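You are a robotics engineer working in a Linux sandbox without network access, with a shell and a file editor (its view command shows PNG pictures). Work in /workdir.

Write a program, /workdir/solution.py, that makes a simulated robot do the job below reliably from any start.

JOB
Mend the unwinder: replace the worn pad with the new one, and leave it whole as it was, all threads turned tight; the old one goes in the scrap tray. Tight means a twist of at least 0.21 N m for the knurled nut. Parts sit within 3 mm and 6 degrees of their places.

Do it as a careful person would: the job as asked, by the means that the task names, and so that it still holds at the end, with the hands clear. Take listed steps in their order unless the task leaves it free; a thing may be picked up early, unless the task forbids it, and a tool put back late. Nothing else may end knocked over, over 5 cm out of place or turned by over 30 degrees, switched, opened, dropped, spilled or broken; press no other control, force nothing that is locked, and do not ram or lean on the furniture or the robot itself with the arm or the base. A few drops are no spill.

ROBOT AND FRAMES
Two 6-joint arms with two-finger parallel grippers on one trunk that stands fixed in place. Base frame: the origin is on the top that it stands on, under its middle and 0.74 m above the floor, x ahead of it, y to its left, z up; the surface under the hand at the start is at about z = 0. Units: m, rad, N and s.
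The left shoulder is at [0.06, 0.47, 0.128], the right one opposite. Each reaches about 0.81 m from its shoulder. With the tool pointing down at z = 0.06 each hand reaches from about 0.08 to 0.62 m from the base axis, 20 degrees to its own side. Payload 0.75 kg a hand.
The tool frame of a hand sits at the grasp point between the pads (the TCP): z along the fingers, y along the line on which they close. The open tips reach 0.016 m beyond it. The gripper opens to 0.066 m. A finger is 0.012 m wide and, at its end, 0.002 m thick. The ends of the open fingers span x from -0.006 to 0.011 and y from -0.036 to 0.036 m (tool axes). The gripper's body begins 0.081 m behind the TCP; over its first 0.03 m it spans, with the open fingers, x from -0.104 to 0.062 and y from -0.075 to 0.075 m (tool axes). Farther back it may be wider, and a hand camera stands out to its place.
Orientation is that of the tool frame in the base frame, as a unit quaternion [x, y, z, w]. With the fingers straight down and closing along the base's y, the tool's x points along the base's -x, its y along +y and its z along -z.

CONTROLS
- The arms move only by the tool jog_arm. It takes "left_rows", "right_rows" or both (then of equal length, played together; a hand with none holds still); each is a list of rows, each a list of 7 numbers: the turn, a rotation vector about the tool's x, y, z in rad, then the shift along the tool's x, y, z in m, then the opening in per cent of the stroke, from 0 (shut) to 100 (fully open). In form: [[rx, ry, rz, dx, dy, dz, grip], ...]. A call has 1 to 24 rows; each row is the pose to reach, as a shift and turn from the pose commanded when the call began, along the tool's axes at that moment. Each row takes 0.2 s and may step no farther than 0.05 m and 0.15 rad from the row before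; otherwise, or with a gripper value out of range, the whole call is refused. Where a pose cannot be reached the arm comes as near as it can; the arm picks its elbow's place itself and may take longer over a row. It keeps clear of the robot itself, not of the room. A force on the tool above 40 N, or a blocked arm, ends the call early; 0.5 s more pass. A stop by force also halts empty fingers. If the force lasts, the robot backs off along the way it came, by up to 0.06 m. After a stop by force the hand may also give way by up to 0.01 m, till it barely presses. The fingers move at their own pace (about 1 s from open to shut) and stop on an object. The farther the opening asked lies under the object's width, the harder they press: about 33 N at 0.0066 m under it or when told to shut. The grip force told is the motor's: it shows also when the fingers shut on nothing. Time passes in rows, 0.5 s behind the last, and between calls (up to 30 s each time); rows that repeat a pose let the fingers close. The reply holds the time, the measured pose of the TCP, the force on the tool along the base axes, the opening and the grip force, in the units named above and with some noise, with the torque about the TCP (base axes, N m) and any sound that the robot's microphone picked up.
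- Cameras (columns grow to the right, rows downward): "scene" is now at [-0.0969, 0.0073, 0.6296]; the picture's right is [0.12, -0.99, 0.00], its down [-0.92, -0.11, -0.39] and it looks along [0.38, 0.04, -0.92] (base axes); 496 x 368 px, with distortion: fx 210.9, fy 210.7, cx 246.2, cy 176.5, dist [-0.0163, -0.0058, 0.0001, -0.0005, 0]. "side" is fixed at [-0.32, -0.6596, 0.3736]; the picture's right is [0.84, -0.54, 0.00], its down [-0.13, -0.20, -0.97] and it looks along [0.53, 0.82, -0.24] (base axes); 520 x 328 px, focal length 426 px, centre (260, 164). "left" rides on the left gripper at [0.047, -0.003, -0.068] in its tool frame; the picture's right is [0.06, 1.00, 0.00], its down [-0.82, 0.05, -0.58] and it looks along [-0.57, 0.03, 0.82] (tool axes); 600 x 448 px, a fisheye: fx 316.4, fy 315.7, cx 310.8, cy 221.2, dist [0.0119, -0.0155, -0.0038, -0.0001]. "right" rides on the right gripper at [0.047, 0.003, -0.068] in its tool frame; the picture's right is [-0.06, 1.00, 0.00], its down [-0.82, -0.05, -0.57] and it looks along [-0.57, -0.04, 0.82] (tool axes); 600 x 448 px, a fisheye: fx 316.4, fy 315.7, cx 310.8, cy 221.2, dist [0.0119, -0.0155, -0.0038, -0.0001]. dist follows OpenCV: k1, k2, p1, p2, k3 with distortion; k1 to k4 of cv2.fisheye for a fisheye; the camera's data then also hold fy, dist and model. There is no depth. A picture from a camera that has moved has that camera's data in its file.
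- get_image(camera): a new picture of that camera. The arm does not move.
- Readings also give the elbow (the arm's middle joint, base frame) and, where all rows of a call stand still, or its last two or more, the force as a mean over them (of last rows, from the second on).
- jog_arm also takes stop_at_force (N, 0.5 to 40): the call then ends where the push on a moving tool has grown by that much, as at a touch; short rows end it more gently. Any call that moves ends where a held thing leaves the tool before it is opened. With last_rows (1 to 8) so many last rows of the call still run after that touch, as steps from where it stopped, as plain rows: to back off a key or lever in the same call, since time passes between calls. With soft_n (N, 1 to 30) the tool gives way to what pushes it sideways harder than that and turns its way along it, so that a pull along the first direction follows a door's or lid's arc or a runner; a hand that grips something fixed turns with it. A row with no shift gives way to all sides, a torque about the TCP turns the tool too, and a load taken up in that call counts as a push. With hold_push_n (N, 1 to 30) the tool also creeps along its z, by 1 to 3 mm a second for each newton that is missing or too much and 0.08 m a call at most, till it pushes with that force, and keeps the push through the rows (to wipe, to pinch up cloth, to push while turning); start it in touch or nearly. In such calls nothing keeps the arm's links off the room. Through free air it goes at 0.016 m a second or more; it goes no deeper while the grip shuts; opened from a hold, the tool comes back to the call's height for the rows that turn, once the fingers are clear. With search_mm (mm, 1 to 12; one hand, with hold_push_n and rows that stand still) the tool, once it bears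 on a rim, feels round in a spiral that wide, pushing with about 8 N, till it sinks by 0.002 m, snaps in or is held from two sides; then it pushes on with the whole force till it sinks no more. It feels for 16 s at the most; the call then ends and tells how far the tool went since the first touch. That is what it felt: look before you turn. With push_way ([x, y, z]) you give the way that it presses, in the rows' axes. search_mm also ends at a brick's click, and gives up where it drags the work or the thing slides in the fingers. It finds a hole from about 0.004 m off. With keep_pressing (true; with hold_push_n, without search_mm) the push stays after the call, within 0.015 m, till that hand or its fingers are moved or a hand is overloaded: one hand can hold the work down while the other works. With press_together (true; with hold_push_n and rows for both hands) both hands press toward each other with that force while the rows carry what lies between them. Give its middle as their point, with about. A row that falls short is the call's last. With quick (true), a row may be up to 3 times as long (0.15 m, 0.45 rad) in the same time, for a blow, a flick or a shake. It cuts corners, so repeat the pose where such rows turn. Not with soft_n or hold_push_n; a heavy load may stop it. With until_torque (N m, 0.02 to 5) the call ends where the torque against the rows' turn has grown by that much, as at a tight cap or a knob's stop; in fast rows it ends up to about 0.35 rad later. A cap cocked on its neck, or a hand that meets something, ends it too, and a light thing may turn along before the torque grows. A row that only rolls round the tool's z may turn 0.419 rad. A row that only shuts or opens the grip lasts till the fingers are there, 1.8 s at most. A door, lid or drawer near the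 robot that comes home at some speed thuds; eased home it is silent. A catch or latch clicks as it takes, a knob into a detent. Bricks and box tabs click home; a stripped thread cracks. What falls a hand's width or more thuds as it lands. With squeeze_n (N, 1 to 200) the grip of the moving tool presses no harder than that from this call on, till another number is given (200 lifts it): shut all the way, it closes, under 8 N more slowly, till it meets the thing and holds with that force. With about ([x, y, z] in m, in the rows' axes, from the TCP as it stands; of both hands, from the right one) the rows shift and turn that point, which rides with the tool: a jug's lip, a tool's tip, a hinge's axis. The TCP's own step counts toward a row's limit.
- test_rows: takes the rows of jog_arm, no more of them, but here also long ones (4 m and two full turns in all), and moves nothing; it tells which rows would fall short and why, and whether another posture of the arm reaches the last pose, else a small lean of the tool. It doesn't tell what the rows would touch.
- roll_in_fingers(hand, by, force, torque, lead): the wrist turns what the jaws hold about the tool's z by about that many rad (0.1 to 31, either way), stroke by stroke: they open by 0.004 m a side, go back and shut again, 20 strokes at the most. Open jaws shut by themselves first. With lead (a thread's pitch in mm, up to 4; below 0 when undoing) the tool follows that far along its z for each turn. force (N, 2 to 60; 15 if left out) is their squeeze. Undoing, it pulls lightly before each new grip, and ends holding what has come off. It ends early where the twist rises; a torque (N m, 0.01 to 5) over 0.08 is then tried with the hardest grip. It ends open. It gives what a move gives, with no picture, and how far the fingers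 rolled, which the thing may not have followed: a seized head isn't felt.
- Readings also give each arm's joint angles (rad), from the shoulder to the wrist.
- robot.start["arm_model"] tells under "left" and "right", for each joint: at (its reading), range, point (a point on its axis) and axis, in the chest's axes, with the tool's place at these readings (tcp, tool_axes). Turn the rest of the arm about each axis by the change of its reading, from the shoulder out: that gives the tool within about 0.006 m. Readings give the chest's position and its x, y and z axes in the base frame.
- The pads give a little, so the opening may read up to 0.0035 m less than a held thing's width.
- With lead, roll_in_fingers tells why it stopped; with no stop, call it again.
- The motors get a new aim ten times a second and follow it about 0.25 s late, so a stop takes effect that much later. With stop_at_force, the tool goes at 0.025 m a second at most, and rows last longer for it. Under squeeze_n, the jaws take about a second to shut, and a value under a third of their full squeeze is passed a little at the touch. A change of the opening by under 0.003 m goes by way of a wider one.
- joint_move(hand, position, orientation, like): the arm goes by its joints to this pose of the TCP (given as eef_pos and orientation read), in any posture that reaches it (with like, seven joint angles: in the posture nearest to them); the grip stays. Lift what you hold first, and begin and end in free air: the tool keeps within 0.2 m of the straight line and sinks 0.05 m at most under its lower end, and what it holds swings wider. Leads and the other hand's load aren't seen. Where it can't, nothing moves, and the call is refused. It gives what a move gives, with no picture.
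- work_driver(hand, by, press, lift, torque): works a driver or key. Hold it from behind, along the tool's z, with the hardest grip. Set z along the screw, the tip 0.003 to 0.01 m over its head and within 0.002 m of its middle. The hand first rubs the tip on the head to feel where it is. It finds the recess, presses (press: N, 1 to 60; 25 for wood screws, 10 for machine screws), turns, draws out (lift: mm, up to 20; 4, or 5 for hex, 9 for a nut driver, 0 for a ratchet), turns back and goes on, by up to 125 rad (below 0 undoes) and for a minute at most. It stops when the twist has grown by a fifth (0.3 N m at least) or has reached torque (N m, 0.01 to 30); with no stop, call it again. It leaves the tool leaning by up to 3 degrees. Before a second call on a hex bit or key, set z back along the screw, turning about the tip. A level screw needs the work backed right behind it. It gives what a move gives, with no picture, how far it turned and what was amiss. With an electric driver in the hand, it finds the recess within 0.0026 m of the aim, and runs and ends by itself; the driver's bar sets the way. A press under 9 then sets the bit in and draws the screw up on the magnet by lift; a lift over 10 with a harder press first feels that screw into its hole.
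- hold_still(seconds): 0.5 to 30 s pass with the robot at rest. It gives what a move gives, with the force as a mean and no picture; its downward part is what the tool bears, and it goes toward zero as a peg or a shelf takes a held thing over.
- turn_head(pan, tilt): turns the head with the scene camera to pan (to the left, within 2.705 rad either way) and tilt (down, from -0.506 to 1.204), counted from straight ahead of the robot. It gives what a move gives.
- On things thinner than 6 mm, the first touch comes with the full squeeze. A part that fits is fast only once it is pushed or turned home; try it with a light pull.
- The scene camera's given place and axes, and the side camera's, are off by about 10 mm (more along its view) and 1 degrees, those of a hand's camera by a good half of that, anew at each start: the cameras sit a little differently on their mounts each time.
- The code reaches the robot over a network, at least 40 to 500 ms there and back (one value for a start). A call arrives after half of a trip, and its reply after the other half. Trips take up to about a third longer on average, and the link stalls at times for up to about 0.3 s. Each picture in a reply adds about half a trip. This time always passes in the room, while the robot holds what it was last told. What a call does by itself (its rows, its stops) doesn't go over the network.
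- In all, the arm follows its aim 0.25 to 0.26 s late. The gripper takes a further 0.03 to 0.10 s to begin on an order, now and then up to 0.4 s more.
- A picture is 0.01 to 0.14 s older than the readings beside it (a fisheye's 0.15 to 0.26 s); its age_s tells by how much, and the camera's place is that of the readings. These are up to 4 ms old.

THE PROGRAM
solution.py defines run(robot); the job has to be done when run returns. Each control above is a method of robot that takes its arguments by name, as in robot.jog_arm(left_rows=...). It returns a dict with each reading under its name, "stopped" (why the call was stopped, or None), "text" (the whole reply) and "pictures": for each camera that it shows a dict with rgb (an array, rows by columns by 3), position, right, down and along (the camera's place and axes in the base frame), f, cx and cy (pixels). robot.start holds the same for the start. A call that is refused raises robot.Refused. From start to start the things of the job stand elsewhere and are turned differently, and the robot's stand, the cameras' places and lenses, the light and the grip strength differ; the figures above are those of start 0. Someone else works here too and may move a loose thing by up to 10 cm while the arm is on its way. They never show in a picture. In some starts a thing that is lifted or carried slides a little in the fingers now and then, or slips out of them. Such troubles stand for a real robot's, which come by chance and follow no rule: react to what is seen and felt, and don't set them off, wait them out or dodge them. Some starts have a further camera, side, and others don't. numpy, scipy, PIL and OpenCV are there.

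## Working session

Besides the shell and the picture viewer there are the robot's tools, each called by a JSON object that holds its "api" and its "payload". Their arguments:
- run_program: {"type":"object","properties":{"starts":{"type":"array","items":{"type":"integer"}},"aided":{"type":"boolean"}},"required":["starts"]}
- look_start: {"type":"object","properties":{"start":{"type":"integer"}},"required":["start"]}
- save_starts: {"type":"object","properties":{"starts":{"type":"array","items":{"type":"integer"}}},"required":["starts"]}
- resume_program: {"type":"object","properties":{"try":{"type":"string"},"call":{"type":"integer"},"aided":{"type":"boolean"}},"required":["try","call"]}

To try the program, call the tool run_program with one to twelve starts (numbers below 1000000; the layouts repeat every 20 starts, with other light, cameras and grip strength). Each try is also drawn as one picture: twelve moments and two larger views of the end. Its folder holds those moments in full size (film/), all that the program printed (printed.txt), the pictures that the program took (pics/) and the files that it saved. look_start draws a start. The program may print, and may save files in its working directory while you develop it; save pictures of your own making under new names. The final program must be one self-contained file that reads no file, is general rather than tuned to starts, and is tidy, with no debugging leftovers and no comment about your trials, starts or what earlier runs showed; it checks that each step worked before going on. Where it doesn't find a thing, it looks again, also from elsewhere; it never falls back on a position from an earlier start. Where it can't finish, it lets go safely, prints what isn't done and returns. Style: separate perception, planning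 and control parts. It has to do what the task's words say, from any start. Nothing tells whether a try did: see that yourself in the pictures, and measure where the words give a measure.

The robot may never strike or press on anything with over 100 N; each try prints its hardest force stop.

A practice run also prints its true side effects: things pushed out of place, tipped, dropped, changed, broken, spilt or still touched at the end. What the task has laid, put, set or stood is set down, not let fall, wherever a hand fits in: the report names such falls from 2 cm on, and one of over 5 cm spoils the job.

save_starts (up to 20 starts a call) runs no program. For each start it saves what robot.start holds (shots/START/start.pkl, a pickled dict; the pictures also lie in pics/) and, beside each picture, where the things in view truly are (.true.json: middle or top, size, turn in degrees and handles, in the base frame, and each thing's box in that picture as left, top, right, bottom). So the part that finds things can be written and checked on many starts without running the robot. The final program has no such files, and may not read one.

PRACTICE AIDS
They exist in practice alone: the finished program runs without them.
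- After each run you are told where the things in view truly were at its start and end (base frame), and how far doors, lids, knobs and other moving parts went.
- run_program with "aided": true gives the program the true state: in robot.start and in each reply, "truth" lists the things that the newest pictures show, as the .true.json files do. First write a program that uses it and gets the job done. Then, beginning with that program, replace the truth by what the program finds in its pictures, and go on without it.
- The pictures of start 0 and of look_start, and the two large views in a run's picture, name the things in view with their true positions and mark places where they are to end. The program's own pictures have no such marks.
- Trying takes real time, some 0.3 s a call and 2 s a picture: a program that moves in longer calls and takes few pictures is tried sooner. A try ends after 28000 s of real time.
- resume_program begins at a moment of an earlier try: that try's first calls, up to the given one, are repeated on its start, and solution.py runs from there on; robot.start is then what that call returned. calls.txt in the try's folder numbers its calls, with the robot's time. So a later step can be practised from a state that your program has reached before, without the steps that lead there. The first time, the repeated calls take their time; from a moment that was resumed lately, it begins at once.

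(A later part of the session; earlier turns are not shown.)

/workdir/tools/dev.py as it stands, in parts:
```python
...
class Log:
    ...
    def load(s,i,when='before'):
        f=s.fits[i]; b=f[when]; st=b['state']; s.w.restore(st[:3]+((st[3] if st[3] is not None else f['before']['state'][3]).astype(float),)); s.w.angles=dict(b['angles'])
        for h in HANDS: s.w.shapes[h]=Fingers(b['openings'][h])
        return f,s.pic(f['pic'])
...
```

```bash
cd /workdir && for s in 3 4 14 18 21 26; do echo "=== $s"; grep -n -E '^!!|STOPPED' runs/012_start$s/trace.txt | cut -c1-250; done
```

```text
=== 3
325:#200 t=328.9  right 7 at [184.0, -332.7, 36.6] yaw -0.3 lean 32.4 open 65.8 F [-0.9, -0.1, 1.1] Mz -0.1 STOPPED stopped in row 1 (right hand): the arm was blocked (hand on the robot's body); the commanded pose is now the measured one
326:!! Mishap the right hand was stopped (stopped in row 1 (right hand): the arm was blocked (hand on the robot's body); the commanded pose is now the measured one)
383:!! Failure the worn pad was not found
=== 4
239:#149 t=238.4  left 21 at [342.9, 44.2, 149.4] yaw -56.6 lean 0.2 open 0.1 F [4.6, -8.2, 1.1] Mz 0.0 STOPPED stopped in row 14 (left hand): the held thing left the tool; the commanded pose is now the measured one
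240:!! Mishap the left hand was stopped (stopped in row 14 (left hand): the held thing left the tool; the commanded pose is now the measured one)
1073:#523 t=820.7  left 15 until_torque=0.12 at [341.2, 50.1, 134.9] yaw -96.0 lean 0.8 open 30.1 F [0.3, -0.7, -0.2] Mz -0.14 STOPPED stopped in row 10 (left hand): the torque grew by the amount asked; the commanded pose is now the measured one
=== 14
258:#159 t=279.8  left 6 at [98.0, 298.6, 46.4] yaw -77.4 lean 1.6 open 55.3 F [-2.6, 2.2, 2.7] Mz 0.12 STOPPED stopped in row 5 (left hand): the force on the tool passed its limit at 40 N (the readings are from after the stop); the commanded pose is
259:!! Mishap the left hand was stopped (stopped in row 5 (left hand): the force on the tool passed its limit at 40 N (the readings are from after the stop); the commanded pose is now the measured one)
967:#498 t=854.5  left 15 until_torque=0.12 at [138.8, 42.9, 137.3] yaw 63.5 lean 2.0 open 29.5 F [1.3, -2.8, -0.1] Mz -0.21 STOPPED stopped in row 3 (left hand): the torque grew by the amount asked; the commanded pose is now the measured one
=== 18
1092:#500 t=874.6  left 15 until_torque=0.12 at [239.5, 51.9, 137.0] yaw -95.5 lean 0.4 open 30.2 F [-0.7, 1.5, 0.1] Mz -0.13 STOPPED stopped in row 9 (left hand): the torque grew by the amount asked; the commanded pose is now the measured one
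=== 21
1068:#478 t=961.2  left 15 until_torque=0.12 at [141.9, 49.5, 136.6] yaw 129.2 lean 0.8 open 30.6 F [-0.8, 3.0, -0.2] Mz -0.24 STOPPED stopped in row 15 (left hand): the torque grew by the amount asked; the commanded pose is now the measured one
=== 26
534:!! Mishap the platter sticks on the spindle
1098:!! Failure the robot refused jog_arm: the rows must be a list of 1 to 24 entries
```

```bash
cd /workdir && sed -n 300,385p runs/012_start3/trace.txt | cut -c1-210
```

```text
#184 t=306.0  right 4 at [145.9, -58.0, 46.7] yaw 78.3 lean 32.3 open 65.8 F [0.8, -0.2, -0.2] Mz 0.04
#185 t=307.6  right 3 squeeze_n=200 at [145.8, -58.0, 46.7] yaw 78.2 lean 32.3 open 51.6 F [1.2, -0.9, 0.4] Mz 0.08
#186 t=313.1  right 24 at [145.2, -58.6, 169.2] yaw 78.1 lean 32.7 open 51.6 F [-0.7, 1.4, 0.8] Mz -0.08
#187 picture p60 right
    f103 p60 right unwinder share 0.76 moved 1.7 0.2
    f104 p60 right worn pad share 0.81 moved 0.2 0.3 mid [145.4, -53.6, 153.1] tilt [0.5, -0.0] true ([139.0, -50.0, 154.0], 1)
#188 picture p61 left
    f105 p61 left unwinder share 0.82 moved 0.1 0.0
    f106 p61 left worn pad share 0.52 moved 1.6 0.1 mid [145.1, -54.4, 154.3] tilt [0.5, 0.1] true ([139.0, -50.0, 154.0], 1)
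== scrap worn pad
#189 picture p62 scene
    f107 p62 scene tray share 0.50 moved 3.7 0.3 mid [193.7, -321.0, 12.5] tilt [0.0, 0.0] true ([190.0, -320.0, 13.0], 0)
#190 t=318.6  right 20 at [127.3, -319.7, 131.5] yaw -0.2 lean 32.8 open 51.6 F [-3.1, 1.9, -0.3] Mz -0.05
#191 picture p63 right
    f108 p63 right tray share 0.95 moved 3.1 1.0 mid [189.3, -324.7, 12.5] tilt [0.0, 0.0] true ([190.0, -320.0, 13.0], 0)
#192 t=321.1  right 8 at [183.8, -326.3, 62.6] yaw -1.6 lean 32.6 open 51.6 F [2.9, 2.7, -2.5] Mz 0.08
#193 picture p64 right
    f109 p64 right worn pad share 0.86 moved 0.2 0.1 mid [189.2, -326.6, 46.8] tilt [-0.0, 0.3] true ([191.0, -322.0, 47.0], 1)
#194 picture p65 right
    f110 p65 right tray share 1.00 moved 0.3 0.5 mid [190.5, -325.3, 12.5] tilt [0.0, 0.0] true ([190.0, -320.0, 13.0], 0)
#195 t=323.5  right 6 at [185.2, -326.0, 38.5] yaw -0.7 lean 32.2 open 51.6 F [-1.7, 2.2, -4.4] Mz -0.06
#196 t=324.5  right 7 at [185.2, -324.3, 35.1] yaw -1.0 lean 32.5 open 51.6 F [2.1, -0.3, 4.1] Mz -0.01 right hand out of reach, approached as far as the arm can: row 2 (row 2: the arm would meet the robot's bo
#197 t=325.9  right 7 at [184.4, -327.0, 34.0] yaw -0.2 lean 32.3 open 51.6 F [0.0, 0.4, 4.5] Mz 0.01 right hand out of reach, approached as far as the arm can: row 4 (row 4: the arm would meet the robot's body
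#198 t=326.7  right 7 at [183.5, -333.5, 35.7] yaw -0.4 lean 32.1 open 51.6 F [0.3, 4.1, -4.9] Mz 0.02 right hand out of reach, approached as far as the arm can: row 1 (row 1: the arm would meet the robot's bod
#199 t=328.1  right 3 at [183.7, -332.8, 36.4] yaw -0.4 lean 32.3 open 65.9 F [2.0, 1.1, -0.8] Mz -0.02
#200 t=328.9  right 7 at [184.0, -332.7, 36.6] yaw -0.3 lean 32.4 open 65.8 F [-0.9, -0.1, 1.1] Mz -0.1 STOPPED stopped in row 1 (right hand): the arm was blocked (hand on the robot's body); the commanded pose 
!! Mishap the right hand was stopped (stopped in row 1 (right hand): the arm was blocked (hand on the robot's body); the commanded pose is now the measured one)
== recover worn pad
#201 t=331.1  right 8 at [183.1, -331.5, 85.6] yaw -0.6 lean 32.3 open 65.9 F [-1.4, 1.6, 0.2] Mz -0.05
#202 t=332.9  right 6 at [183.0, -331.4, 85.5] yaw 103.7 lean 32.2 open 65.9 F [-1.0, 0.8, 1.4] Mz -0.13
== search worn pad 
#203 t=337.3  right 18 at [126.3, -401.0, 168.6] yaw 47.2 lean 5.7 open 65.9 F [0.6, -3.3, -0.9] Mz 0.09
#204 picture p66 right
    f111 p66 right worn pad share 0.10 moved 0.0 0.0 mid [138.0, -459.0, 5.0] tilt [0.0, 0.0] true ([191.0, -329.0, 9.0], 0)
    f112 p66 right worn pad share 0.08 moved 0.0 0.0 mid [87.0, -396.0, 5.0] tilt [0.0, 0.0] true ([191.0, -329.0, 9.0], 0)
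    f113 p66 right worn pad share 0.00 moved 0.0 0.0 mid [123.0, -246.0, 5.0] tilt [0.0, 0.0] true ([191.0, -329.0, 9.0], 0)
#205 t=340.7  right 12 at [183.0, -423.3, 170.2] yaw 86.5 lean 5.8 open 65.9 F [1.1, 1.6, 0.0] Mz 0.02
#206 picture p67 right
    f114 p67 right worn pad share 0.16 moved 0.0 0.0 mid [135.0, -447.0, 5.0] tilt [0.0, 0.0] true ([191.0, -329.0, 9.0], 0)
    f115 p67 right worn pad share 0.22 moved 0.0 0.0 mid [90.0, -396.0, 5.0] tilt [0.0, 0.0] true ([191.0, -329.0, 9.0], 0)
    f116 p67 right worn pad share 0.00 moved 0.0 0.0 mid [81.0, -309.0, 5.0] tilt [0.0, 0.0] true ([191.0, -329.0, 9.0], 0)
    f117 p67 right worn pad share 0.00 moved 0.0 0.0 mid [309.0, -330.0, 5.0] tilt [0.0, 0.0] true ([191.0, -329.0, 9.0], 0)
#207 t=345.5  right 19 at [100.8, -344.9, 168.3] yaw 6.6 lean 6.3 open 65.9 F [2.7, 1.8, -2.0] Mz 0.1
#208 picture p68 right
    f118 p68 right worn pad share 0.08 moved 0.0 0.0 mid [81.0, -393.0, 5.0] tilt [0.0, 0.0] true ([191.0, -329.0, 9.0], 0)
    f119 p68 right worn pad share 0.09 moved 0.0 0.0 mid [135.0, -474.0, 5.0] tilt [0.0, 0.0] true ([191.0, -329.0, 9.0], 0)
    f120 p68 right worn pad share 0.00 moved 0.0 0.0 mid [195.0, -231.0, 5.0] tilt [0.0, 0.0] true ([191.0, -329.0, 9.0], 0)
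    f121 p68 right worn pad share 0.21 moved 0.0 0.0 mid [282.0, -210.0, 5.0] tilt [0.0, 0.0] true ([191.0, -329.0, 9.0], 0)
#209 t=349.6  right 15 at [221.6, -472.3, 317.5] yaw 0.1 lean 1.3 open 65.9 F [2.4, 1.4, 0.7] Mz -0.07
#210 t=354.5  left 21 at [219.9, 471.0, 315.2] yaw 0.1 lean 1.5 open 65.9 F [-3.5, -1.6, -6.6] Mz 0.05
#211 t=355.9  left 4 at [218.9, 471.0, 316.4] yaw 0.1 lean 1.3 open 65.9 F [-2.5, 0.2, -2.4] Mz -0.05
#212 picture p69 scene
    f122 p69 scene worn pad share 0.16 moved 0.0 0.0 mid [39.0, -390.0, 5.0] tilt [0.0, 0.0] true ([191.0, -329.0, 9.0], 0)
    f123 p69 scene worn pad share 0.05 moved 0.0 0.0 mid [87.0, -390.0, 5.0] tilt [0.0, 0.0] true ([191.0, -329.0, 9.0], 0)
    f124 p69 scene worn pad share 0.23 moved 0.0 0.0 mid [144.0, -438.0, 5.0] tilt [0.0, 0.0] true ([191.0, -329.0, 9.0], 0)
#213 t=360.3  right 17 at [128.5, -401.1, 169.7] yaw 46.6 lean 6.3 open 65.9 F [0.7, -3.9, -0.9] Mz 0.13
#214 picture p70 right
    f125 p70 right worn pad share 0.20 moved 0.0 0.0 mid [87.0, -396.0, 5.0] tilt [0.0, 0.0] true ([191.0, -329.0, 9.0], 0)
    f126 p70 right worn pad share 0.22 moved 0.0 0.0 mid [138.0, -456.0, 5.0] tilt [0.0, 0.0] true ([191.0, -329.0, 9.0], 0)
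    f127 p70 right worn pad share 0.00 moved 0.0 0.0 mid [297.0, 213.0, 5.0] tilt [0.0, 0.0] true ([191.0, -329.0, 9.0], 0)
    f128 p70 right worn pad share 0.00 moved 0.0 0.0 mid [129.0, -243.0, 5.0] tilt [0.0, 0.0] true ([191.0, -329.0, 9.0], 0)
    f129 p70 right worn pad share 0.00 moved 0.0 0.0 mid [318.0, 285.0, 5.0] tilt [0.0, 0.0] true ([191.0, -329.0, 9.0], 0)
#215 t=363.7  right 12 at [182.5, -422.5, 168.8] yaw 86.3 lean 5.8 open 65.9 F [1.8, -0.5, -0.2] Mz 0.11
#216 picture p71 right
    f130 p71 right worn pad share 0.22 moved 0.0 0.0 mid [135.0, -447.0, 5.0] tilt [0.0, 0.0] true ([191.0, -329.0, 9.0], 0)
    f131 p71 right worn pad share 0.23 moved 0.0 0.0 mid [90.0, -396.0, 5.0] tilt [0.0, 0.0] true ([191.0, -329.0, 9.0], 0)
    f132 p71 right worn pad share 0.32 moved 0.0 0.0 mid [-99.0, -384.0, 5.0] tilt [0.0, 0.0] true ([191.0, -329.0, 9.0], 0)
    f133 p71 right worn pad share 0.12 moved 0.0 0.0 mid [27.0, -390.0, 5.0] tilt [0.0, 0.0] true ([191.0, -329.0, 9.0], 0)
    f134 p71 right worn pad share 0.00 moved 0.0 0.0 mid [-300.0, 99.0, 5.0] tilt [0.0, 0.0] true ([191.0, -329.0, 9.0], 0)
#217 t=368.8  right 19 at [99.8, -345.8, 168.4] yaw 6.8 lean 6.3 open 65.9 F [-1.2, 1.6, 0.2] Mz -0.05
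#218 picture p72 right
    f135 p72 right worn pad share 0.10 moved 0.0 0.0 mid [81.0, -393.0, 5.0] tilt [0.0, 0.0] true ([191.0, -329.0, 9.0], 0)
    f136 p72 right worn pad share 0.18 moved 0.0 0.0 mid [138.0, -459.0, 5.0] tilt [0.0, 0.0] true ([191.0, -329.0, 9.0], 0)
    f137 p72 right worn pad share 0.00 moved 0.0 0.0 mid [195.0, -231.0, 5.0] tilt [0.0, 0.0] true ([191.0, -329.0, 9.0], 0)
    f138 p72 right worn pad share 0.00 moved 0.0 0.0 mid [234.0, -162.0, 5.0] tilt [0.0, 0.0] true ([191.0, -329.0, 9.0], 0)
    f139 p72 right worn pad share 0.00 moved 0.0 0.0 mid [288.0, -84.0, 5.0] tilt [0.0, 0.0] true ([191.0, -329.0, 9.0], 0)
#219 t=373.0  right 15 at [222.4, -470.0, 317.9] yaw -0.2 lean 1.1 open 65.9 F [2.6, 0.3, 0.1] Mz -0.09
#220 picture p73 scene
    f140 p73 scene worn pad share 0.24 moved 0.0 0.0 mid [144.0, -507.0, 5.0] tilt [0.0, 0.0] true ([191.0, -329.0, 9.0], 0)
    f141 p73 scene worn pad share 0.22 moved 0.0 0.0 mid [33.0, -393.0, 5.0] tilt [0.0, 0.0] true ([191.0, -329.0, 9.0], 0)
    f142 p73 scene worn pad share 0.05 moved 0.0 0.0 mid [87.0, -390.0, 5.0] tilt [0.0, 0.0] true ([191.0, -329.0, 9.0], 0)
    f143 p73 scene worn pad share 0.23 moved 0.0 0.0 mid [144.0, -438.0, 5.0] tilt [0.0, 0.0] true ([191.0, -329.0, 9.0], 0)
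    f144 p73 scene worn pad share 0.10 moved 0.0 0.0 mid [132.0, -561.0, 5.0] tilt [0.0, 0.0] true ([191.0, -329.0, 9.0], 0)
!! Failure the worn pad was not found
#221 t=374.6  left 3 at [219.7, 470.8, 317.2] yaw 0.0 lean 1.2 open 65.9 F [-0.7, -0.2, -0.5] Mz -0.03
#222 t=375.8  right 3 at [222.2, -470.0, 318.1] yaw -0.2 lean 1.0 open 65.9 F [2.2, 1.0, 0.5] Mz -0.05
```

View /workdir/runs/012_start3/film.png

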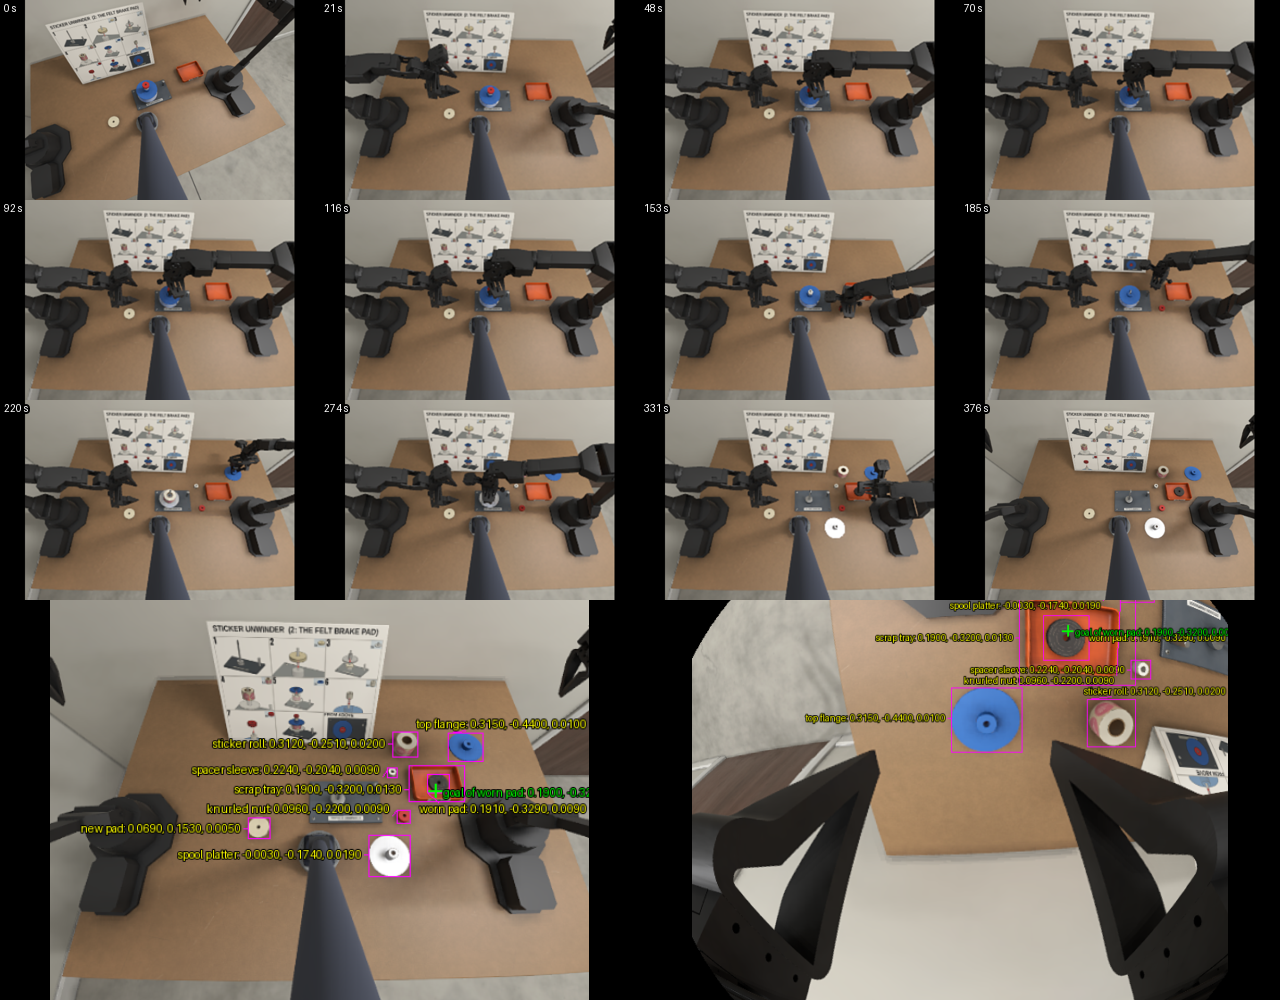

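```bash
cd /workdir && sed -n 245,275p runs/012_start14/trace.txt | cut -c1-230; echo; sed -n 222,275p runs/012_start4/trace.txt | cut -c1-230
```

```text
    f84 p44 left unwinder++ share 0.91 moved 0.3 0.1
    f85 p44 left roll share 0.93 moved 0.6 0.4 mid [139.7, 46.2, 165.5] tilt [-0.4, 0.1] true ([140.0, 49.0, 165.0], 0)
#152 picture p45 right
    f86 p45 right unwinder++ share 0.80 moved 0.1 0.1
    f87 p45 right roll share 0.66 moved 0.1 0.1 mid [139.7, 46.2, 165.6] tilt [-0.3, 0.1] true ([140.0, 49.0, 165.0], 0)
== park roll
#153 picture p46 scene
#154 t=272.5  left 16 at [96.1, 302.1, 84.3] yaw -77.3 lean 1.2 open 55.6 F [2.2, -2.4, -2.4] Mz -0.02
#155 picture p47 left
    f88 p47 left roll share 0.85 moved 0.2 0.5 mid [95.0, 305.7, 59.4] tilt [-0.3, 0.4] true ([91.0, 309.0, 56.0], 1)
#156 t=274.6  left 6 at [96.1, 301.4, 56.3] yaw -77.6 lean 1.1 open 55.6 F [-2.0, 1.1, -2.3] Mz 0.08
#157 t=276.7  left 7 at [97.6, 299.4, 47.1] yaw -77.5 lean 1.4 open 55.6 F [-2.3, 2.2, 12.3] Mz 0.14
#158 t=278.3  left 5 at [98.1, 299.0, 46.4] yaw -77.5 lean 1.6 open 55.5 F [-2.2, 2.5, 17.6] Mz 0.03
#159 t=279.8  left 6 at [98.0, 298.6, 46.4] yaw -77.4 lean 1.6 open 55.3 F [-2.6, 2.2, 2.7] Mz 0.12 STOPPED stopped in row 5 (left hand): the force on the tool passed its limit at 40 N (the readings are from after the stop); the c
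!! Mishap the left hand was stopped (stopped in row 5 (left hand): the force on the tool passed its limit at 40 N (the readings are from after the stop); the commanded pose is now the measured one)
== recover roll
== park roll
#160 picture p48 scene
#161 t=285.5  left 21 at [372.0, 559.7, 138.8] yaw 15.3 lean 1.6 open 55.3 F [1.4, -0.2, 2.7] Mz -0.07
#162 t=287.1  left 5 at [371.7, 556.0, 77.9] yaw 15.4 lean 2.0 open 55.3 F [-4.4, -1.7, -3.5] Mz 0.02
#163 picture p49 left
    f89 p49 left roll share 0.93 moved 1.3 0.4 mid [366.7, 554.0, 54.3] tilt [1.7, 1.4] true ([356.0, 556.0, 52.0], 3)
#164 t=289.2  left 6 at [377.8, 557.5, 55.6] yaw 15.6 lean 1.4 open 55.3 F [2.8, 1.6, -2.2] Mz 0.0
#165 t=291.3  left 7 at [378.1, 559.9, 45.5] yaw 15.5 lean 1.7 open 55.3 F [2.5, 0.7, 3.1] Mz -0.01
#166 t=292.9  left 5 at [378.9, 560.3, 45.5] yaw 15.6 lean 1.9 open 55.3 F [-2.7, -1.4, 8.8] Mz 0.01
#167 t=294.7  left 6 at [379.1, 560.4, 45.5] yaw 15.6 lean 1.9 open 55.3 F [-3.3, -0.3, 10.6] Mz -0.03
#168 t=297.0  left 3 at [379.1, 560.3, 45.5] yaw 15.3 lean 1.9 open 66.1 F [-0.7, 0.9, 0.3] Mz -0.06
#169 t=298.9  left 6 at [379.8, 560.3, 77.9] yaw 15.2 lean 2.2 open 66.1 F [-0.3, 0.6, -1.2] Mz 0.08
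#170 picture p50 left
    f90 p50 left roll share 0.99 moved 2.1 0.6 mid [374.2, 558.7, 20.0] tilt [0.0, 0.0] true ([365.0, 561.0, 20.0], 0)
== draw_off platter unwinder

#137 picture p39 left
    f77 p39 left flange share 0.93 moved 1.4 0.0 mid [285.6, 198.5, 9.5] tilt [0.0, 0.0] true ([285.0, 200.0, 10.0], 0)
== draw_off roll unwinder
#138 t=221.8  left 3 at [290.2, 193.9, 78.3] yaw -50.0 lean 0.7 open 65.5 F [1.7, -1.7, 0.2] Mz -0.05
#139 t=224.8  left 12 at [341.1, 40.0, 171.9] yaw -56.7 lean 0.3 open 65.5 F [-1.4, 2.2, -2.4] Mz 0.04
#140 picture p40 left
    f78 p40 left unwinder+++ share 0.88 moved 1.5 0.1
#141 t=227.2  left 8 at [346.8, 49.4, 107.4] yaw -55.9 lean 0.3 open 65.5 F [5.1, -8.1, 2.3] Mz 0.02
#142 picture p41 left
    f79 p41 left unwinder+++ share 0.87 moved 1.1 0.2
#143 t=228.8  left 4 at [340.2, 44.8, 105.4] yaw -56.9 lean 0.1 open 65.5 F [-4.7, 7.3, -2.4] Mz -0.08
#144 t=230.2  left 4 at [343.5, 44.1, 105.4] yaw -56.2 lean 1.0 open 65.5 F [0.1, 0.6, -1.1] Mz -0.02
#145 t=232.2  left 7 at [344.2, 43.3, 86.5] yaw -56.1 lean 0.3 open 65.5 F [-1.5, 1.6, -1.6] Mz -0.03
#146 picture p42 left
    f80 p42 left unwinder+++ share 0.87 moved 0.7 0.1
#147 t=233.8  left 4 at [344.4, 44.3, 84.1] yaw -56.5 lean 0.1 open 65.5 F [0.6, -2.6, -0.1] Mz -0.02
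#148 t=235.2  left 3 squeeze_n=200 at [344.4, 44.3, 84.1] yaw -56.5 lean 0.1 open 56.8 F [1.9, -2.0, -0.4] Mz 0.02
#149 t=238.4  left 21 at [342.9, 44.2, 149.4] yaw -56.6 lean 0.2 open 0.1 F [4.6, -8.2, 1.1] Mz 0.0 STOPPED stopped in row 14 (left hand): the held thing left the tool; the commanded pose is now the measured one
!! Mishap the left hand was stopped (stopped in row 14 (left hand): the held thing left the tool; the commanded pose is now the measured one)
== recover roll
#150 t=240.3  left 3 at [342.3, 45.2, 150.6] yaw -56.6 lean 0.2 open 65.9 F [-5.1, 8.8, -3.8] Mz -0.04
#151 t=241.9  left 5 at [342.3, 45.2, 168.5] yaw -56.6 lean 0.4 open 65.9 F [3.9, -5.2, 2.4] Mz -0.02
#152 t=245.1  left 13 at [256.3, 179.2, 158.4] yaw -56.0 lean 43.2 open 65.9 F [1.8, 0.0, 0.1] Mz 0.02
#153 picture p43 left
    f81 p43 left unwinder++ share 0.73 moved 2.7 0.1
    f82 p43 left roll share 0.86 moved 0.7 0.5 mid [341.6, 48.2, 60.0] tilt [-0.4, 0.3] true ([340.0, 51.0, 60.0], 0)
    f83 p43 left roll share 0.84 moved 3.8 0.6 mid [341.6, 48.3, 60.3] tilt [-0.4, 0.3] true ([340.0, 51.0, 60.0], 0)
== draw_off roll unwinder
#154 t=246.4  left 3 at [255.6, 178.2, 160.3] yaw -56.1 lean 43.3 open 65.9 F [2.3, -0.9, -1.8] Mz -0.07
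#155 t=249.6  left 13 at [343.8, 40.3, 170.6] yaw -56.7 lean 0.6 open 65.9 F [6.1, -10.6, 3.3] Mz -0.08
#156 picture p44 left
    f84 p44 left unwinder+++ share 0.83 moved 2.9 0.3
#157 t=252.0  left 8 at [344.1, 46.0, 108.0] yaw -56.1 lean 0.2 open 65.9 F [-0.8, 0.1, -1.8] Mz 0.08
#158 picture p45 left
    f85 p45 left unwinder+++ share 0.89 moved 1.6 0.2
#159 t=253.6  left 4 at [342.9, 46.4, 104.2] yaw -56.3 lean 0.4 open 65.9 F [-3.5, 4.8, -2.6] Mz 0.08
#160 t=255.0  left 4 at [344.6, 45.6, 104.1] yaw -56.3 lean 0.2 open 65.9 F [5.5, -5.7, -0.1] Mz -0.05
#161 t=256.7  left 6 at [343.9, 46.7, 87.7] yaw -56.0 lean 0.2 open 65.9 F [0.6, -1.2, -1.0] Mz 0.02
#162 picture p46 left
    f86 p46 left unwinder+++ share 0.91 moved 1.2 0.2
#163 t=258.3  left 4 at [344.5, 45.1, 86.2] yaw -56.3 lean 0.9 open 65.9 F [-1.2, 0.0, 0.1] Mz -0.04
#164 t=259.6  left 4 at [344.6, 44.9, 86.2] yaw -56.3 lean 0.9 open 65.9 F [-5.0, 9.4, -1.1] Mz -0.02
#165 t=261.0  left 4 at [344.7, 44.7, 85.7] yaw -56.6 lean 1.1 open 65.9 F [-4.1, 4.5, -0.8] Mz -0.03
#166 t=262.9  left 3 squeeze_n=200 at [345.8, 44.9, 85.7] yaw -56.5 lean 1.2 open 56.7 F [-1.6, 2.1, -0.1] Mz 0.05
#167 t=267.6  left 21 at [344.4, 42.3, 198.1] yaw -56.5 lean 1.5 open 56.7 F [-0.3, -1.5, 0.4] Mz 0.1
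#168 picture p47 left
    f87 p47 left unwinder++ share 0.97 moved 0.7 0.1
    f88 p47 left roll share 0.92 moved 0.6 0.3 mid [341.3, 46.0, 173.0] tilt [-0.0, 0.6] true ([340.0, 48.0, 172.0], 1)
#169 picture p48 right
    f89 p48 right unwinder++ share 0.82 moved 0.3 0.0
    f90 p48 right roll share 0.77 moved 0.3 0.1 mid [341.4, 46.1, 173.2] tilt [0.0, 0.6] true ([340.0, 49.0, 172.0], 1)
== park roll
#170 picture p49 scene
#171 t=272.3  left 15 at [156.8, 170.3, 87.8] yaw -72.2 lean 1.8 open 56.7 F [-1.0, 1.8, -2.0] Mz -0.03
```

```bash
cd /workdir && sed -n 500,560p runs/012_start26/trace.txt | cut -c1-200; echo ...; sed -n 1045,1110p runs/012_start26/trace.txt | cut -c1-200
```

```text
#267 t=434.7  left 4 at [341.4, 47.7, 173.3] yaw -56.4 lean 1.0 open 22.2 F [-4.2, 5.3, -2.3] Mz 0.02
#268 t=436.2  left 4 at [341.4, 47.7, 173.3] yaw -56.4 lean 1.0 open 22.2 F [-2.9, 5.5, -2.6] Mz 0.0
#269 t=437.6  left 4 at [342.9, 47.6, 174.3] yaw -56.2 lean 0.6 open 22.2 F [-3.9, 7.5, -2.0] Mz -0.02
#270 t=439.0  left 4 at [342.9, 45.5, 174.2] yaw -56.3 lean 0.6 open 22.2 F [1.7, -3.2, 0.6] Mz -0.02
#271 t=440.4  left 4 at [342.1, 46.6, 173.7] yaw -56.3 lean 0.8 open 22.2 F [1.1, -0.5, -1.6] Mz 0.01
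#272 t=442.4  left 6 at [342.1, 46.3, 158.6] yaw -56.4 lean 0.6 open 22.2 F [4.9, -7.5, 0.9] Mz -0.01
#273 picture p92 left
    f214 p92 left unwinder+ share 0.95 moved 0.2 0.1
    f215 p92 left platter share 0.82 moved 0.0 0.0 mid [339.3, 50.4, 137.5] tilt [0.1, -0.3] true ([340.0, 49.0, 138.0], 0)
#274 picture p93 right
    f216 p93 right unwinder+ share 0.84 moved 0.2 0.0
    f217 p93 right platter share 0.79 moved 0.2 0.0 mid [339.1, 50.4, 137.4] tilt [0.1, -0.3] true ([340.0, 49.0, 138.0], 0)
== slide_home platter
#275 t=445.1  left 8 at [341.4, 45.9, 153.3] yaw -56.3 lean 1.9 open 22.2 F [-4.1, 6.4, 13.3] Mz 0.1
#276 picture p94 left
    f218 p94 left unwinder+ share 0.88 moved 0.8 0.1
    f219 p94 left platter share 0.68 moved 1.3 1.3 mid [339.1, 50.3, 132.6] tilt [-0.4, 0.6] true ([340.0, 49.0, 132.0], 1)
    f220 p94 left platter share 0.78 moved 1.9 2.5 mid [339.3, 50.2, 132.4] tilt [0.4, -0.3] true ([340.0, 49.0, 132.0], 1)
    f221 p94 left platter share 0.76 moved 3.4 8.8 mid [339.3, 50.2, 132.4] tilt [0.4, -0.4] true ([340.0, 49.0, 132.0], 1)
    f222 p94 left platter share 0.28 moved 0.0 0.0 mid [340.2, 48.8, 131.1] tilt [-7.3, 11.2] true ([340.0, 49.0, 132.0], 1)
    f223 p94 left platter share 0.50 moved 0.0 0.0 mid [338.6, 51.2, 131.9] tilt [11.5, -16.9] true ([340.0, 49.0, 132.0], 1)
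    f224 p94 left platter share 0.17 moved 0.0 0.0 mid [340.8, 47.9, 131.3] tilt [-13.3, 20.2] true ([340.0, 49.0, 132.0], 1)
    f225 p94 left platter share 0.24 moved 0.0 0.0 mid [338.1, 51.9, 132.5] tilt [17.1, -25.4] true ([340.0, 49.0, 132.0], 1)
    f226 p94 left platter share 0.21 moved 0.0 0.0 mid [341.3, 47.1, 131.7] tilt [-18.8, 28.3] true ([340.0, 49.0, 132.0], 1)
    f227 p94 left platter share 0.78 moved 7.4 2.5 mid [339.3, 50.2, 132.4] tilt [0.3, -0.4] true ([340.0, 49.0, 132.0], 1)
    f228 p94 left platter share 0.77 moved 7.4 8.9 mid [339.3, 50.1, 132.4] tilt [0.4, -0.4] true ([340.0, 49.0, 132.0], 1)
    f229 p94 left platter share 0.26 moved 0.0 0.0 mid [340.3, 48.6, 125.1] tilt [-7.3, 11.2] true ([340.0, 49.0, 132.0], 1)
    f230 p94 left platter share 0.49 moved 0.0 0.0 mid [338.6, 51.0, 125.9] tilt [11.5, -16.9] true ([340.0, 49.0, 132.0], 1)
    f231 p94 left platter share 0.31 moved 0.0 0.0 mid [340.8, 47.7, 125.3] tilt [-13.3, 20.2] true ([340.0, 49.0, 132.0], 1)
    f232 p94 left platter share 0.25 moved 0.0 0.0 mid [338.2, 51.7, 126.5] tilt [17.1, -25.4] true ([340.0, 49.0, 132.0], 1)
    f233 p94 left platter share 0.15 moved 0.0 0.0 mid [341.4, 46.9, 125.7] tilt [-18.8, 28.3] true ([340.0, 49.0, 132.0], 1)
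#277 picture p95 right
    f234 p95 right unwinder+ share 0.84 moved 0.2 0.0
    f235 p95 right platter share 0.73 moved 0.5 0.7 mid [339.2, 50.0, 132.2] tilt [-0.0, 0.1] true ([340.0, 49.0, 132.0], 1)
!! Mishap the platter sticks on the spindle
== recover platter
#278 t=451.5  left 9 at [342.9, 46.1, 176.0] yaw -56.4 lean 0.3 open 22.2 F [4.6, -8.6, -1.6] Mz 0.02
#279 picture p96 left
    f236 p96 left unwinder+ share 0.96 moved 0.6 0.1
    f237 p96 left platter share 0.78 moved 0.3 0.9 mid [339.5, 50.5, 155.4] tilt [1.2, -1.9] true ([340.0, 49.0, 155.0], 2)
    f238 p96 left platter share 0.79 moved 1.1 1.0 mid [339.5, 50.5, 155.4] tilt [1.3, -2.0] true ([340.0, 49.0, 155.0], 2)
    f239 p96 left platter share 0.36 moved 0.0 0.0 mid [338.9, 51.2, 154.8] tilt [6.9, -10.7] true ([340.0, 49.0, 155.0], 2)
    f240 p96 left platter share 0.30 moved 0.0 0.0 mid [340.0, 49.6, 154.2] tilt [-5.7, 8.3] true ([340.0, 49.0, 155.0], 2)
    f241 p96 left platter share 0.31 moved 0.0 0.0 mid [338.5, 51.9, 155.4] tilt [12.9, -19.7] true ([340.0, 49.0, 155.0], 2)
    f242 p96 left platter share 0.21 moved 0.0 0.0 mid [340.6, 48.7, 154.2] tilt [-11.8, 17.5] true ([340.0, 49.0, 155.0], 2)
    f243 p96 left platter share 0.23 moved 0.0 0.0 mid [338.1, 52.5, 156.1] tilt [18.4, -28.0] true ([340.0, 49.0, 155.0], 2)
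    f244 p96 left platter share 0.21 moved 0.0 0.0 mid [341.1, 47.9, 154.4] tilt [-17.4, 25.9] true ([340.0, 49.0, 155.0], 2)
    f245 p96 left platter share 0.79 moved 7.0 1.0 mid [339.5, 50.5, 155.3] tilt [1.2, -2.0] true ([340.0, 49.0, 155.0], 2)
    f246 p96 left platter share 0.78 moved 7.5 10.4 mid [339.5, 50.5, 155.3] tilt [1.3, -2.1] true ([340.0, 49.0, 155.0], 2)
    f247 p96 left platter share 0.33 moved 0.0 0.0 mid [340.0, 49.6, 148.2] tilt [-5.7, 8.3] true ([340.0, 49.0, 155.0], 2)
    f248 p96 left platter share 0.49 moved 0.0 0.0 mid [338.5, 51.8, 149.4] tilt [12.9, -19.7] true ([340.0, 49.0, 155.0], 2)
    f249 p96 left platter share 0.28 moved 0.0 0.0 mid [340.6, 48.7, 148.2] tilt [-11.8, 17.5] true ([340.0, 49.0, 155.0], 2)
    f250 p96 left platter share 0.24 moved 0.0 0.0 mid [338.1, 52.4, 150.1] tilt [18.4, -28.0] true ([340.0, 49.0, 155.0], 2)
    f251 p96 left platter share 0.21 moved 0.0 0.0 mid [341.1, 47.9, 148.4] tilt [-17.4, 25.9] true ([340.0, 49.0, 155.0], 2)
#280 picture p97 right
    f252 p97 right unwinder+ share 0.85 moved 0.1 0.0
    f253 p97 right platter share 0.80 moved 1.0 0.1 mid [339.4, 50.6, 156.4] tilt [1.2, -1.9] true ([340.0, 49.0, 156.0], 2)
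#281 t=457.5  left 6 at [342.2, 44.8, 180.5] yaw -56.3 lean 2.0 open 22.2 F [8.2, -11.7, 2.4] Mz 0.05
#282 picture p98 left
    f254 p98 left unwinder+ share 0.96 moved 0.4 0.1
    f255 p98 left platter share 0.75 moved 0.0 0.1 mid [339.7, 48.7, 159.6] tilt [0.4, -0.5] true ([340.0, 47.0, 159.0], 1)
...
    f557 p166 left unwinder+++++ share 0.86 moved 2.7 0.3
    f558 p166 left nut share 0.81 moved 0.0 0.3 mid [335.8, 50.9, 161.0] tilt [0.2, -1.1] true ([336.0, 51.0, 161.0], 0, 59.0)
#453 picture p167 right
    f559 p167 right unwinder+++++ share 0.89 moved 0.1 0.0
    f560 p167 right nut share 0.90 moved 0.8 0.2 mid [335.6, 51.1, 161.7] tilt [0.2, -1.2] true ([336.0, 51.0, 161.0], 0, 59.0)
#454 t=708.2  left 5 at [342.0, 51.3, 156.4] yaw -56.1 lean 1.1 open 29.9 F [-0.3, -0.3, -2.2] Mz 0.05
#455 t=709.6  left 4 at [341.4, 51.1, 155.2] yaw -56.3 lean 0.9 open 29.9 F [1.0, -0.9, -0.9] Mz -0.03
#456 t=711.2  left 4 at [340.8, 50.6, 155.9] yaw -56.3 lean 1.0 open 29.9 F [6.2, -10.1, 1.9] Mz 0.01
#457 t=712.6  left 4 at [339.9, 51.9, 154.7] yaw -56.3 lean 0.6 open 29.9 F [-3.6, 4.7, -3.1] Mz 0.0
#458 t=714.0  left 4 at [340.1, 51.6, 154.7] yaw -56.3 lean 0.7 open 29.9 F [-2.5, 4.0, -2.4] Mz 0.0
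#459 picture p168 left
    f561 p168 left unwinder+++++ share 0.85 moved 0.9 0.0
    f562 p168 left nut share 0.84 moved 0.1 0.2 mid [340.4, 52.0, 142.9] tilt [0.2, -0.3] true ([341.0, 52.0, 143.0], 1, 59.0)
#460 picture p169 right
    f563 p169 right unwinder+++++ share 0.90 moved 0.0 0.0
    f564 p169 right nut share 0.87 moved 0.5 0.1 mid [340.2, 52.1, 143.3] tilt [0.2, -0.4] true ([341.0, 52.0, 143.0], 1, 59.0)
#461 t=716.1  left 4 at [340.6, 49.6, 154.3] yaw -56.3 lean 1.1 open 29.9 F [2.0, -3.0, 0.0] Mz 0.04
#462 t=717.5  left 4 at [340.9, 49.3, 153.4] yaw -56.3 lean 1.3 open 29.9 F [6.1, -8.8, 3.4] Mz 0.01
#463 t=718.9  left 4 at [340.1, 50.4, 153.4] yaw -56.3 lean 0.9 open 29.9 F [0.9, -1.3, -1.6] Mz 0.0
#464 t=720.9  left 6 at [340.8, 50.0, 148.8] yaw -56.3 lean 2.1 open 29.9 F [1.9, -3.2, 4.2] Mz 0.04
#465 picture p170 left
    f565 p170 left unwinder+++++ share 0.84 moved 1.3 0.1
    f566 p170 left nut share 0.84 moved 0.2 0.1 mid [341.4, 51.2, 138.0] tilt [-0.6, 0.4] true ([342.0, 51.0, 138.0], 2, 59.0)
#466 picture p171 right
    f567 p171 right unwinder+++++ share 0.90 moved 0.1 0.0
    f568 p171 right nut share 0.91 moved 0.3 0.0 mid [341.3, 51.3, 138.2] tilt [-0.6, 0.4] true ([342.0, 51.0, 138.0], 2, 59.0)
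#467 t=722.9  left 4 at [338.4, 51.1, 155.6] yaw -56.3 lean 1.3 open 29.9 F [-4.6, 6.0, -3.0] Mz 0.04
#468 t=724.3  left 4 at [338.1, 51.5, 152.3] yaw -56.3 lean 1.2 open 29.9 F [-5.4, 7.2, -2.7] Mz 0.12
#469 t=725.7  left 4 at [339.8, 49.7, 153.0] yaw -56.3 lean 1.8 open 29.9 F [1.4, -2.3, -0.6] Mz 0.02
#470 picture p172 left
    f569 p172 left unwinder+++++ share 0.86 moved 0.9 0.1
    f570 p172 left nut share 0.83 moved 0.2 0.1 mid [339.0, 49.8, 141.4] tilt [-0.6, 0.1] true ([340.0, 49.0, 142.0], 2, 59.0)
#471 picture p173 right
    f571 p173 right unwinder+++++ share 0.89 moved 0.0 0.0
    f572 p173 right nut share 0.90 moved 0.4 0.1 mid [338.9, 49.9, 141.7] tilt [-0.6, 0.1] true ([340.0, 49.0, 142.0], 2, 59.0)
#472 t=727.7  left 4 at [339.2, 49.2, 152.1] yaw -56.3 lean 1.9 open 29.9 F [4.0, -6.9, 1.3] Mz 0.04
#473 t=729.1  left 4 at [339.2, 49.2, 153.1] yaw -56.3 lean 2.0 open 29.9 F [4.5, -6.5, 2.2] Mz 0.02
#474 t=730.5  left 4 at [339.2, 49.2, 153.1] yaw -56.3 lean 2.0 open 29.9 F [3.7, -6.1, 0.8] Mz 0.03
#475 t=732.0  left 4 at [339.4, 48.9, 152.5] yaw -56.3 lean 2.1 open 29.9 F [5.3, -9.4, 2.2] Mz 0.06
#476 t=733.4  left 4 at [339.3, 49.4, 152.5] yaw -56.3 lean 2.0 open 29.9 F [0.7, -1.9, -0.1] Mz 0.05
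#477 t=735.2  left 6 at [339.2, 50.5, 145.2] yaw -56.4 lean 1.6 open 29.9 F [1.4, -2.0, 0.4] Mz 0.01
#478 picture p174 left
    f573 p174 left unwinder+++++ share 0.86 moved 0.5 0.0
    f574 p174 left nut share 0.84 moved 0.2 0.0 mid [339.1, 50.8, 134.0] tilt [-0.2, 0.0] true ([340.0, 50.0, 134.0], 2, 59.0)
#479 picture p175 right
    f575 p175 right unwinder+++++ share 0.90 moved 0.1 0.0
    f576 p175 right nut share 0.88 moved 0.3 0.1 mid [339.0, 50.8, 134.2] tilt [-0.3, -0.0] true ([340.0, 50.0, 134.0], 2, 59.0)
== start_thread left
#480 t=740.2  left 15 until_torque=0.2 at [339.1, 50.1, 145.2] yaw 147.5 lean 1.6 open 29.9 F [-0.5, 0.7, -0.7] Mz 0.08
#481 t=742.0  left 6 at [338.6, 50.1, 152.7] yaw 147.1 lean 1.4 open 29.9 F [0.9, -0.6, -1.7] Mz 0.07
#482 t=744.2  left 8 at [340.0, 51.6, 149.3] yaw 147.1 lean 1.1 open 29.9 F [-1.0, 3.5, -2.8] Mz -0.08
#483 t=747.9  left 15 at [339.1, 50.4, 149.8] yaw 96.4 lean 0.9 open 29.9 F [1.6, -2.4, 0.2] Mz -0.12
#484 t=749.7  left 6 at [339.5, 49.5, 144.5] yaw 96.3 lean 1.1 open 29.9 F [0.8, -0.4, -0.7] Mz -0.11
!! Failure the robot refused jog_arm: the rows must be a list of 1 to 24 entries
#485 t=751.8  left 7 at [340.0, 52.4, 165.1] yaw 96.4 lean 2.1 open 29.9 F [-3.0, 4.5, -4.1] Mz 0.0
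#486 picture p176 left
    f577 p176 left unwinder+++++ share 0.82 moved 1.7 0.1
    f578 p176 left nut share 0.86 moved 0.4 0.5 mid [339.8, 53.1, 153.2] tilt [0.3, -0.2] true ([341.0, 53.0, 154.0], 1, -148.0)
#487 picture p177 right
    f579 p177 right unwinder+++++ share 0.88 moved 0.1 0.0
    f580 p177 right nut share 0.82 moved 0.6 0.2 mid [339.9, 52.9, 153.6] tilt [0.1, -0.2] true ([341.0, 53.0, 154.0], 0, -148.0)
== park nut
#488 picture p178 scene
#489 t=758.0  left 21 at [242.7, 95.4, 167.3] yaw -21.0 lean 2.8 open 29.9 F [5.0, -11.6, 1.3] Mz 0.09
#490 t=761.7  left 15 at [203.7, 114.0, 63.5] yaw -67.9 lean 2.4 open 29.9 F [-1.3, -0.1, -1.4] Mz 0.05
#491 picture p179 left
```

```bash
cd /workdir && cp -r src src_v12 && cat tools/dev.py tools/fake.py && python3 - <<'E'
import pickle
s=pickle.load(open('shots/3/start.pkl','rb'))
import pprint; pprint.pprint(s['arm_model']['right'],width=200)
E
```

```text
import sys,glob,pickle,types,numpy as np,cv2
np.set_printoptions(suppress=True,linewidth=200)
M=types.ModuleType('sol'); sys.modules['sol']=M
exec(compile(''.join(open(f).read() for f in sorted(glob.glob('/workdir/src/*.py'))),'sol','exec'),M.__dict__)
globals().update({k:v for k,v in M.__dict__.items() if not k.startswith('__')})
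def mm(v): return np.round(np.asarray(v)*1000,1).tolist()
def deg(v): return np.round(np.degrees(v),1).tolist()
class Log:
    def __init__(s,run):
        s.L=pickle.load(open(f'/workdir/runs/{run}/log.pkl','rb')); s.fits=s.L['fits']
        s.rig=Rig(types.SimpleNamespace(start=s.L['start'])); s.w=s.rig.world
    def pic(s,i):
        p=s.L['pics'][i]; return Picture({**p,'rgb':cv2.imdecode(p['rgb'],1)})
    def load(s,i,when='before'):
        f=s.fits[i]; b=f[when]; st=b['state']; s.w.restore(st[:3]+((st[3] if st[3] is not None else f['before']['state'][3]).astype(float),)); s.w.angles=dict(b['angles'])
        for h in HANDS: s.w.shapes[h]=Fingers(b['openings'][h])
        return f,s.pic(f['pic'])
def overlay(w,pic,camera,names,z=2,box=None,label='',gamma=0.8,dots=True):
    im=cv2.resize((255*(pic.rgb/255)**gamma).astype(np.uint8),None,fx=z,fy=z,interpolation=cv2.INTER_CUBIC); e=w.edges(pic,camera,names); c=np.array([300,200])
    if e is not None:
        off,con=pic.nearest_edges(e.pixels,e.normals,1.0); c=(e.pixels.min(0)+e.pixels.max(0))/2
        for u,ok in zip(e.pixels,(abs(off)<1)&(con>3)):
            if dots: cv2.circle(im,(int(((u[0]+.5)*z-.5)*16),int(((u[1]+.5)*z-.5)*16)),16,(0,255,0) if ok else (255,0,255),-1,cv2.LINE_AA,4)
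    if box: im=cv2.getRectSubPix(im,box,(float(int(c[0]*z)),float(int(c[1]*z))))
    cv2.putText(im,label,(4,14),0,0.5,(255,255,0),1); return im
def sheet(ims,cols,f='/workdir/view/a.png'):
    ims=list(ims)
    while len(ims)%cols: ims.append(np.zeros_like(ims[0]))
    cv2.imwrite(f,np.vstack([np.hstack(ims[i:i+cols]) for i in range(0,len(ims),cols)])[...,::-1])
# dry run of the planning with an ideal robot and no pictures: fake.py starts...
import sys; sys.path.insert(0,'/workdir/tools')
from dev import *
import time,traceback
def dry(i,verbose=False):
    st=pickle.load(open(f'/workdir/shots/{i}/start.pkl','rb')); rig=Rig(types.SimpleNamespace(start=st)); w=rig.world; p=Picture(st['pictures']['scene'])
    w.put('scene camera',None,p.told_pose,0.017,0.01); find_unwinder(w,p,'scene'); find_tray(w,p,'scene'); find_standing(w,p,'scene',NEW_PAD)
    tb=Table(w,p); P=Planner(w,tb); out=[]; t0=time.time()
    def jump(h,pose,op=None): w.angles[h]=w.kinematics[h].solve(pose); w.shapes[h]=Fingers(op or w.shapes[h].opening)
    def go(h,pose,op=None):
        if op: w.shapes[h]=Fingers(op)
        r=P.route(h,pose); assert r,(h,mm(w.position(h)),mm(pose[:3,3]),w.children(h),out); out.append('*'*(not np.allclose(r[0][:2,3],w.position(h)[:2]) or not np.allclose(r[-2][:2,3],pose[:2,3]) or len(r)>3)); jump(h,pose); return r
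    for h in HANDS: w.offsets[h]*=0; jump(h,rest_pose(w.kinematics[h]))
    for h in HANDS: go(h,raised(P.watch_pose(h),.06)); go(h,P.watch_pose(h))
    S=w.position('unwinder')
    for part in (*STACK[::-1],WORN_PAD):
        h=P.hands_by_reach(w.position('tray' if part is WORN_PAD else 'unwinder'))[0]; y=P.spindle_yaw(h,part); go(other(h),P.watch_pose(other(h)),.066)
        g=grip_pose(part,w.position(part.name),y); go(h,at_height(g,CLEAR_HEIGHT+.026),open_width(part))
        w.put(part.name,h,inverse(g)@w.pose(part.name),0,0); jump(h,carrying_pose(w,part,S+CLEAR_HEIGHT*UP,y),part.width)
        if part is WORN_PAD: pl=w.position('tray'); yy=P.tray_yaw(h); go(h,carrying_pose(w,part,pl-.06*heading(yy)+.11*UP,yy))
        else: pl=P.parking_place(h,part); yy=P.outward(h,pl)
        g=carrying_pose(w,part,pl+.04*UP,yy); go(h,g); stand(w,part.name,pl,.003); jump(h,at_height(g,.091))
        out.append(f"{h[0]}{np.round(pl[:2]*100).astype(int)}{int(np.degrees(y-P.outward(h,S))) or ''}")
    for part in (NEW_PAD,*STACK):
        pos=w.position(part.name); ch=[(h,P.grip_yaw(h,part)) for h in P.hands_by_reach(pos) if P.spindle_yaw(h,part) is not None]; h,y=next(c for c in ch if c[1] is not None)
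        if np.linalg.norm((w.position(other(h))-pos)[:2])<.22: go(other(h),rest_pose(w.kinematics[other(h)]))
        g=grip_pose(part,pos,y); go(h,hover_pose(g),open_width(part)); out.append(f"{h[0]}{int(np.degrees(y-P.outward(h,pos)))}")
        w.put(part.name,h,inverse(g)@w.pose(part.name),0,0); jump(h,raised(g,.025),part.width); go(other(h),P.watch_pose(other(h)),.066)
        g=carrying_pose(w,part,S+(CLEAR_HEIGHT+.005)*UP,P.spindle_yaw(h,part)); go(h,g); seat(w,part); jump(h,at_height(g,CLEAR_HEIGHT+.021))
    for h in HANDS: go(h,rest_pose(w.kinematics[h]))
    print(i,*filter(None,out),round(time.time()-t0,1),flush=True)
for i in map(int,sys.argv[1:]):
    try: dry(i)
    except Exception as e: print(i,'FAIL',repr(e),traceback.extract_tb(e.__traceback__)[1].lineno)
{'at': [0.3194, -0.02566, 0.0, 1.41633, -0.0007, 1.77029, 0.31817],
 'axis': [[0.0, 0.0, 1.0], [-0.3139, 0.9495, 0.0], [0.0, 0.0, 0.0], [-0.3139, 0.9495, 0.0], [0.9341, 0.3088, 0.179], [-0.3138, 0.9495, -0.0007], [-0.0182, -0.0068, -0.9998]],
 'point': [[0.06, -0.47, -0.048], [0.06, -0.47, 0.0], [0.06, -0.47, 0.0], [0.1092, -0.4537, 0.3015], [0.296, -0.392, 0.3373], [0.3895, -0.3611, 0.3552], [0.3875, -0.3618, 0.2504]],
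 'range': [[-3.05433, 3.05433], [-1.81514, 1.22173], [0.0, 0.0], [0.03491, 3.10669], [-3.05433, 3.05433], [-1.8326, 2.19911], [-3.05433, 3.05433]],
 'slides': [False, False, False, False, False, False, False],
 'tcp': [0.3859, -0.3624, 0.1555],
 'tool_axes': [[-0.9998, -0.0002, 0.0175], [-0.0003, 1.0, -0.0068], [-0.0175, -0.0068, -0.9998]]}
```

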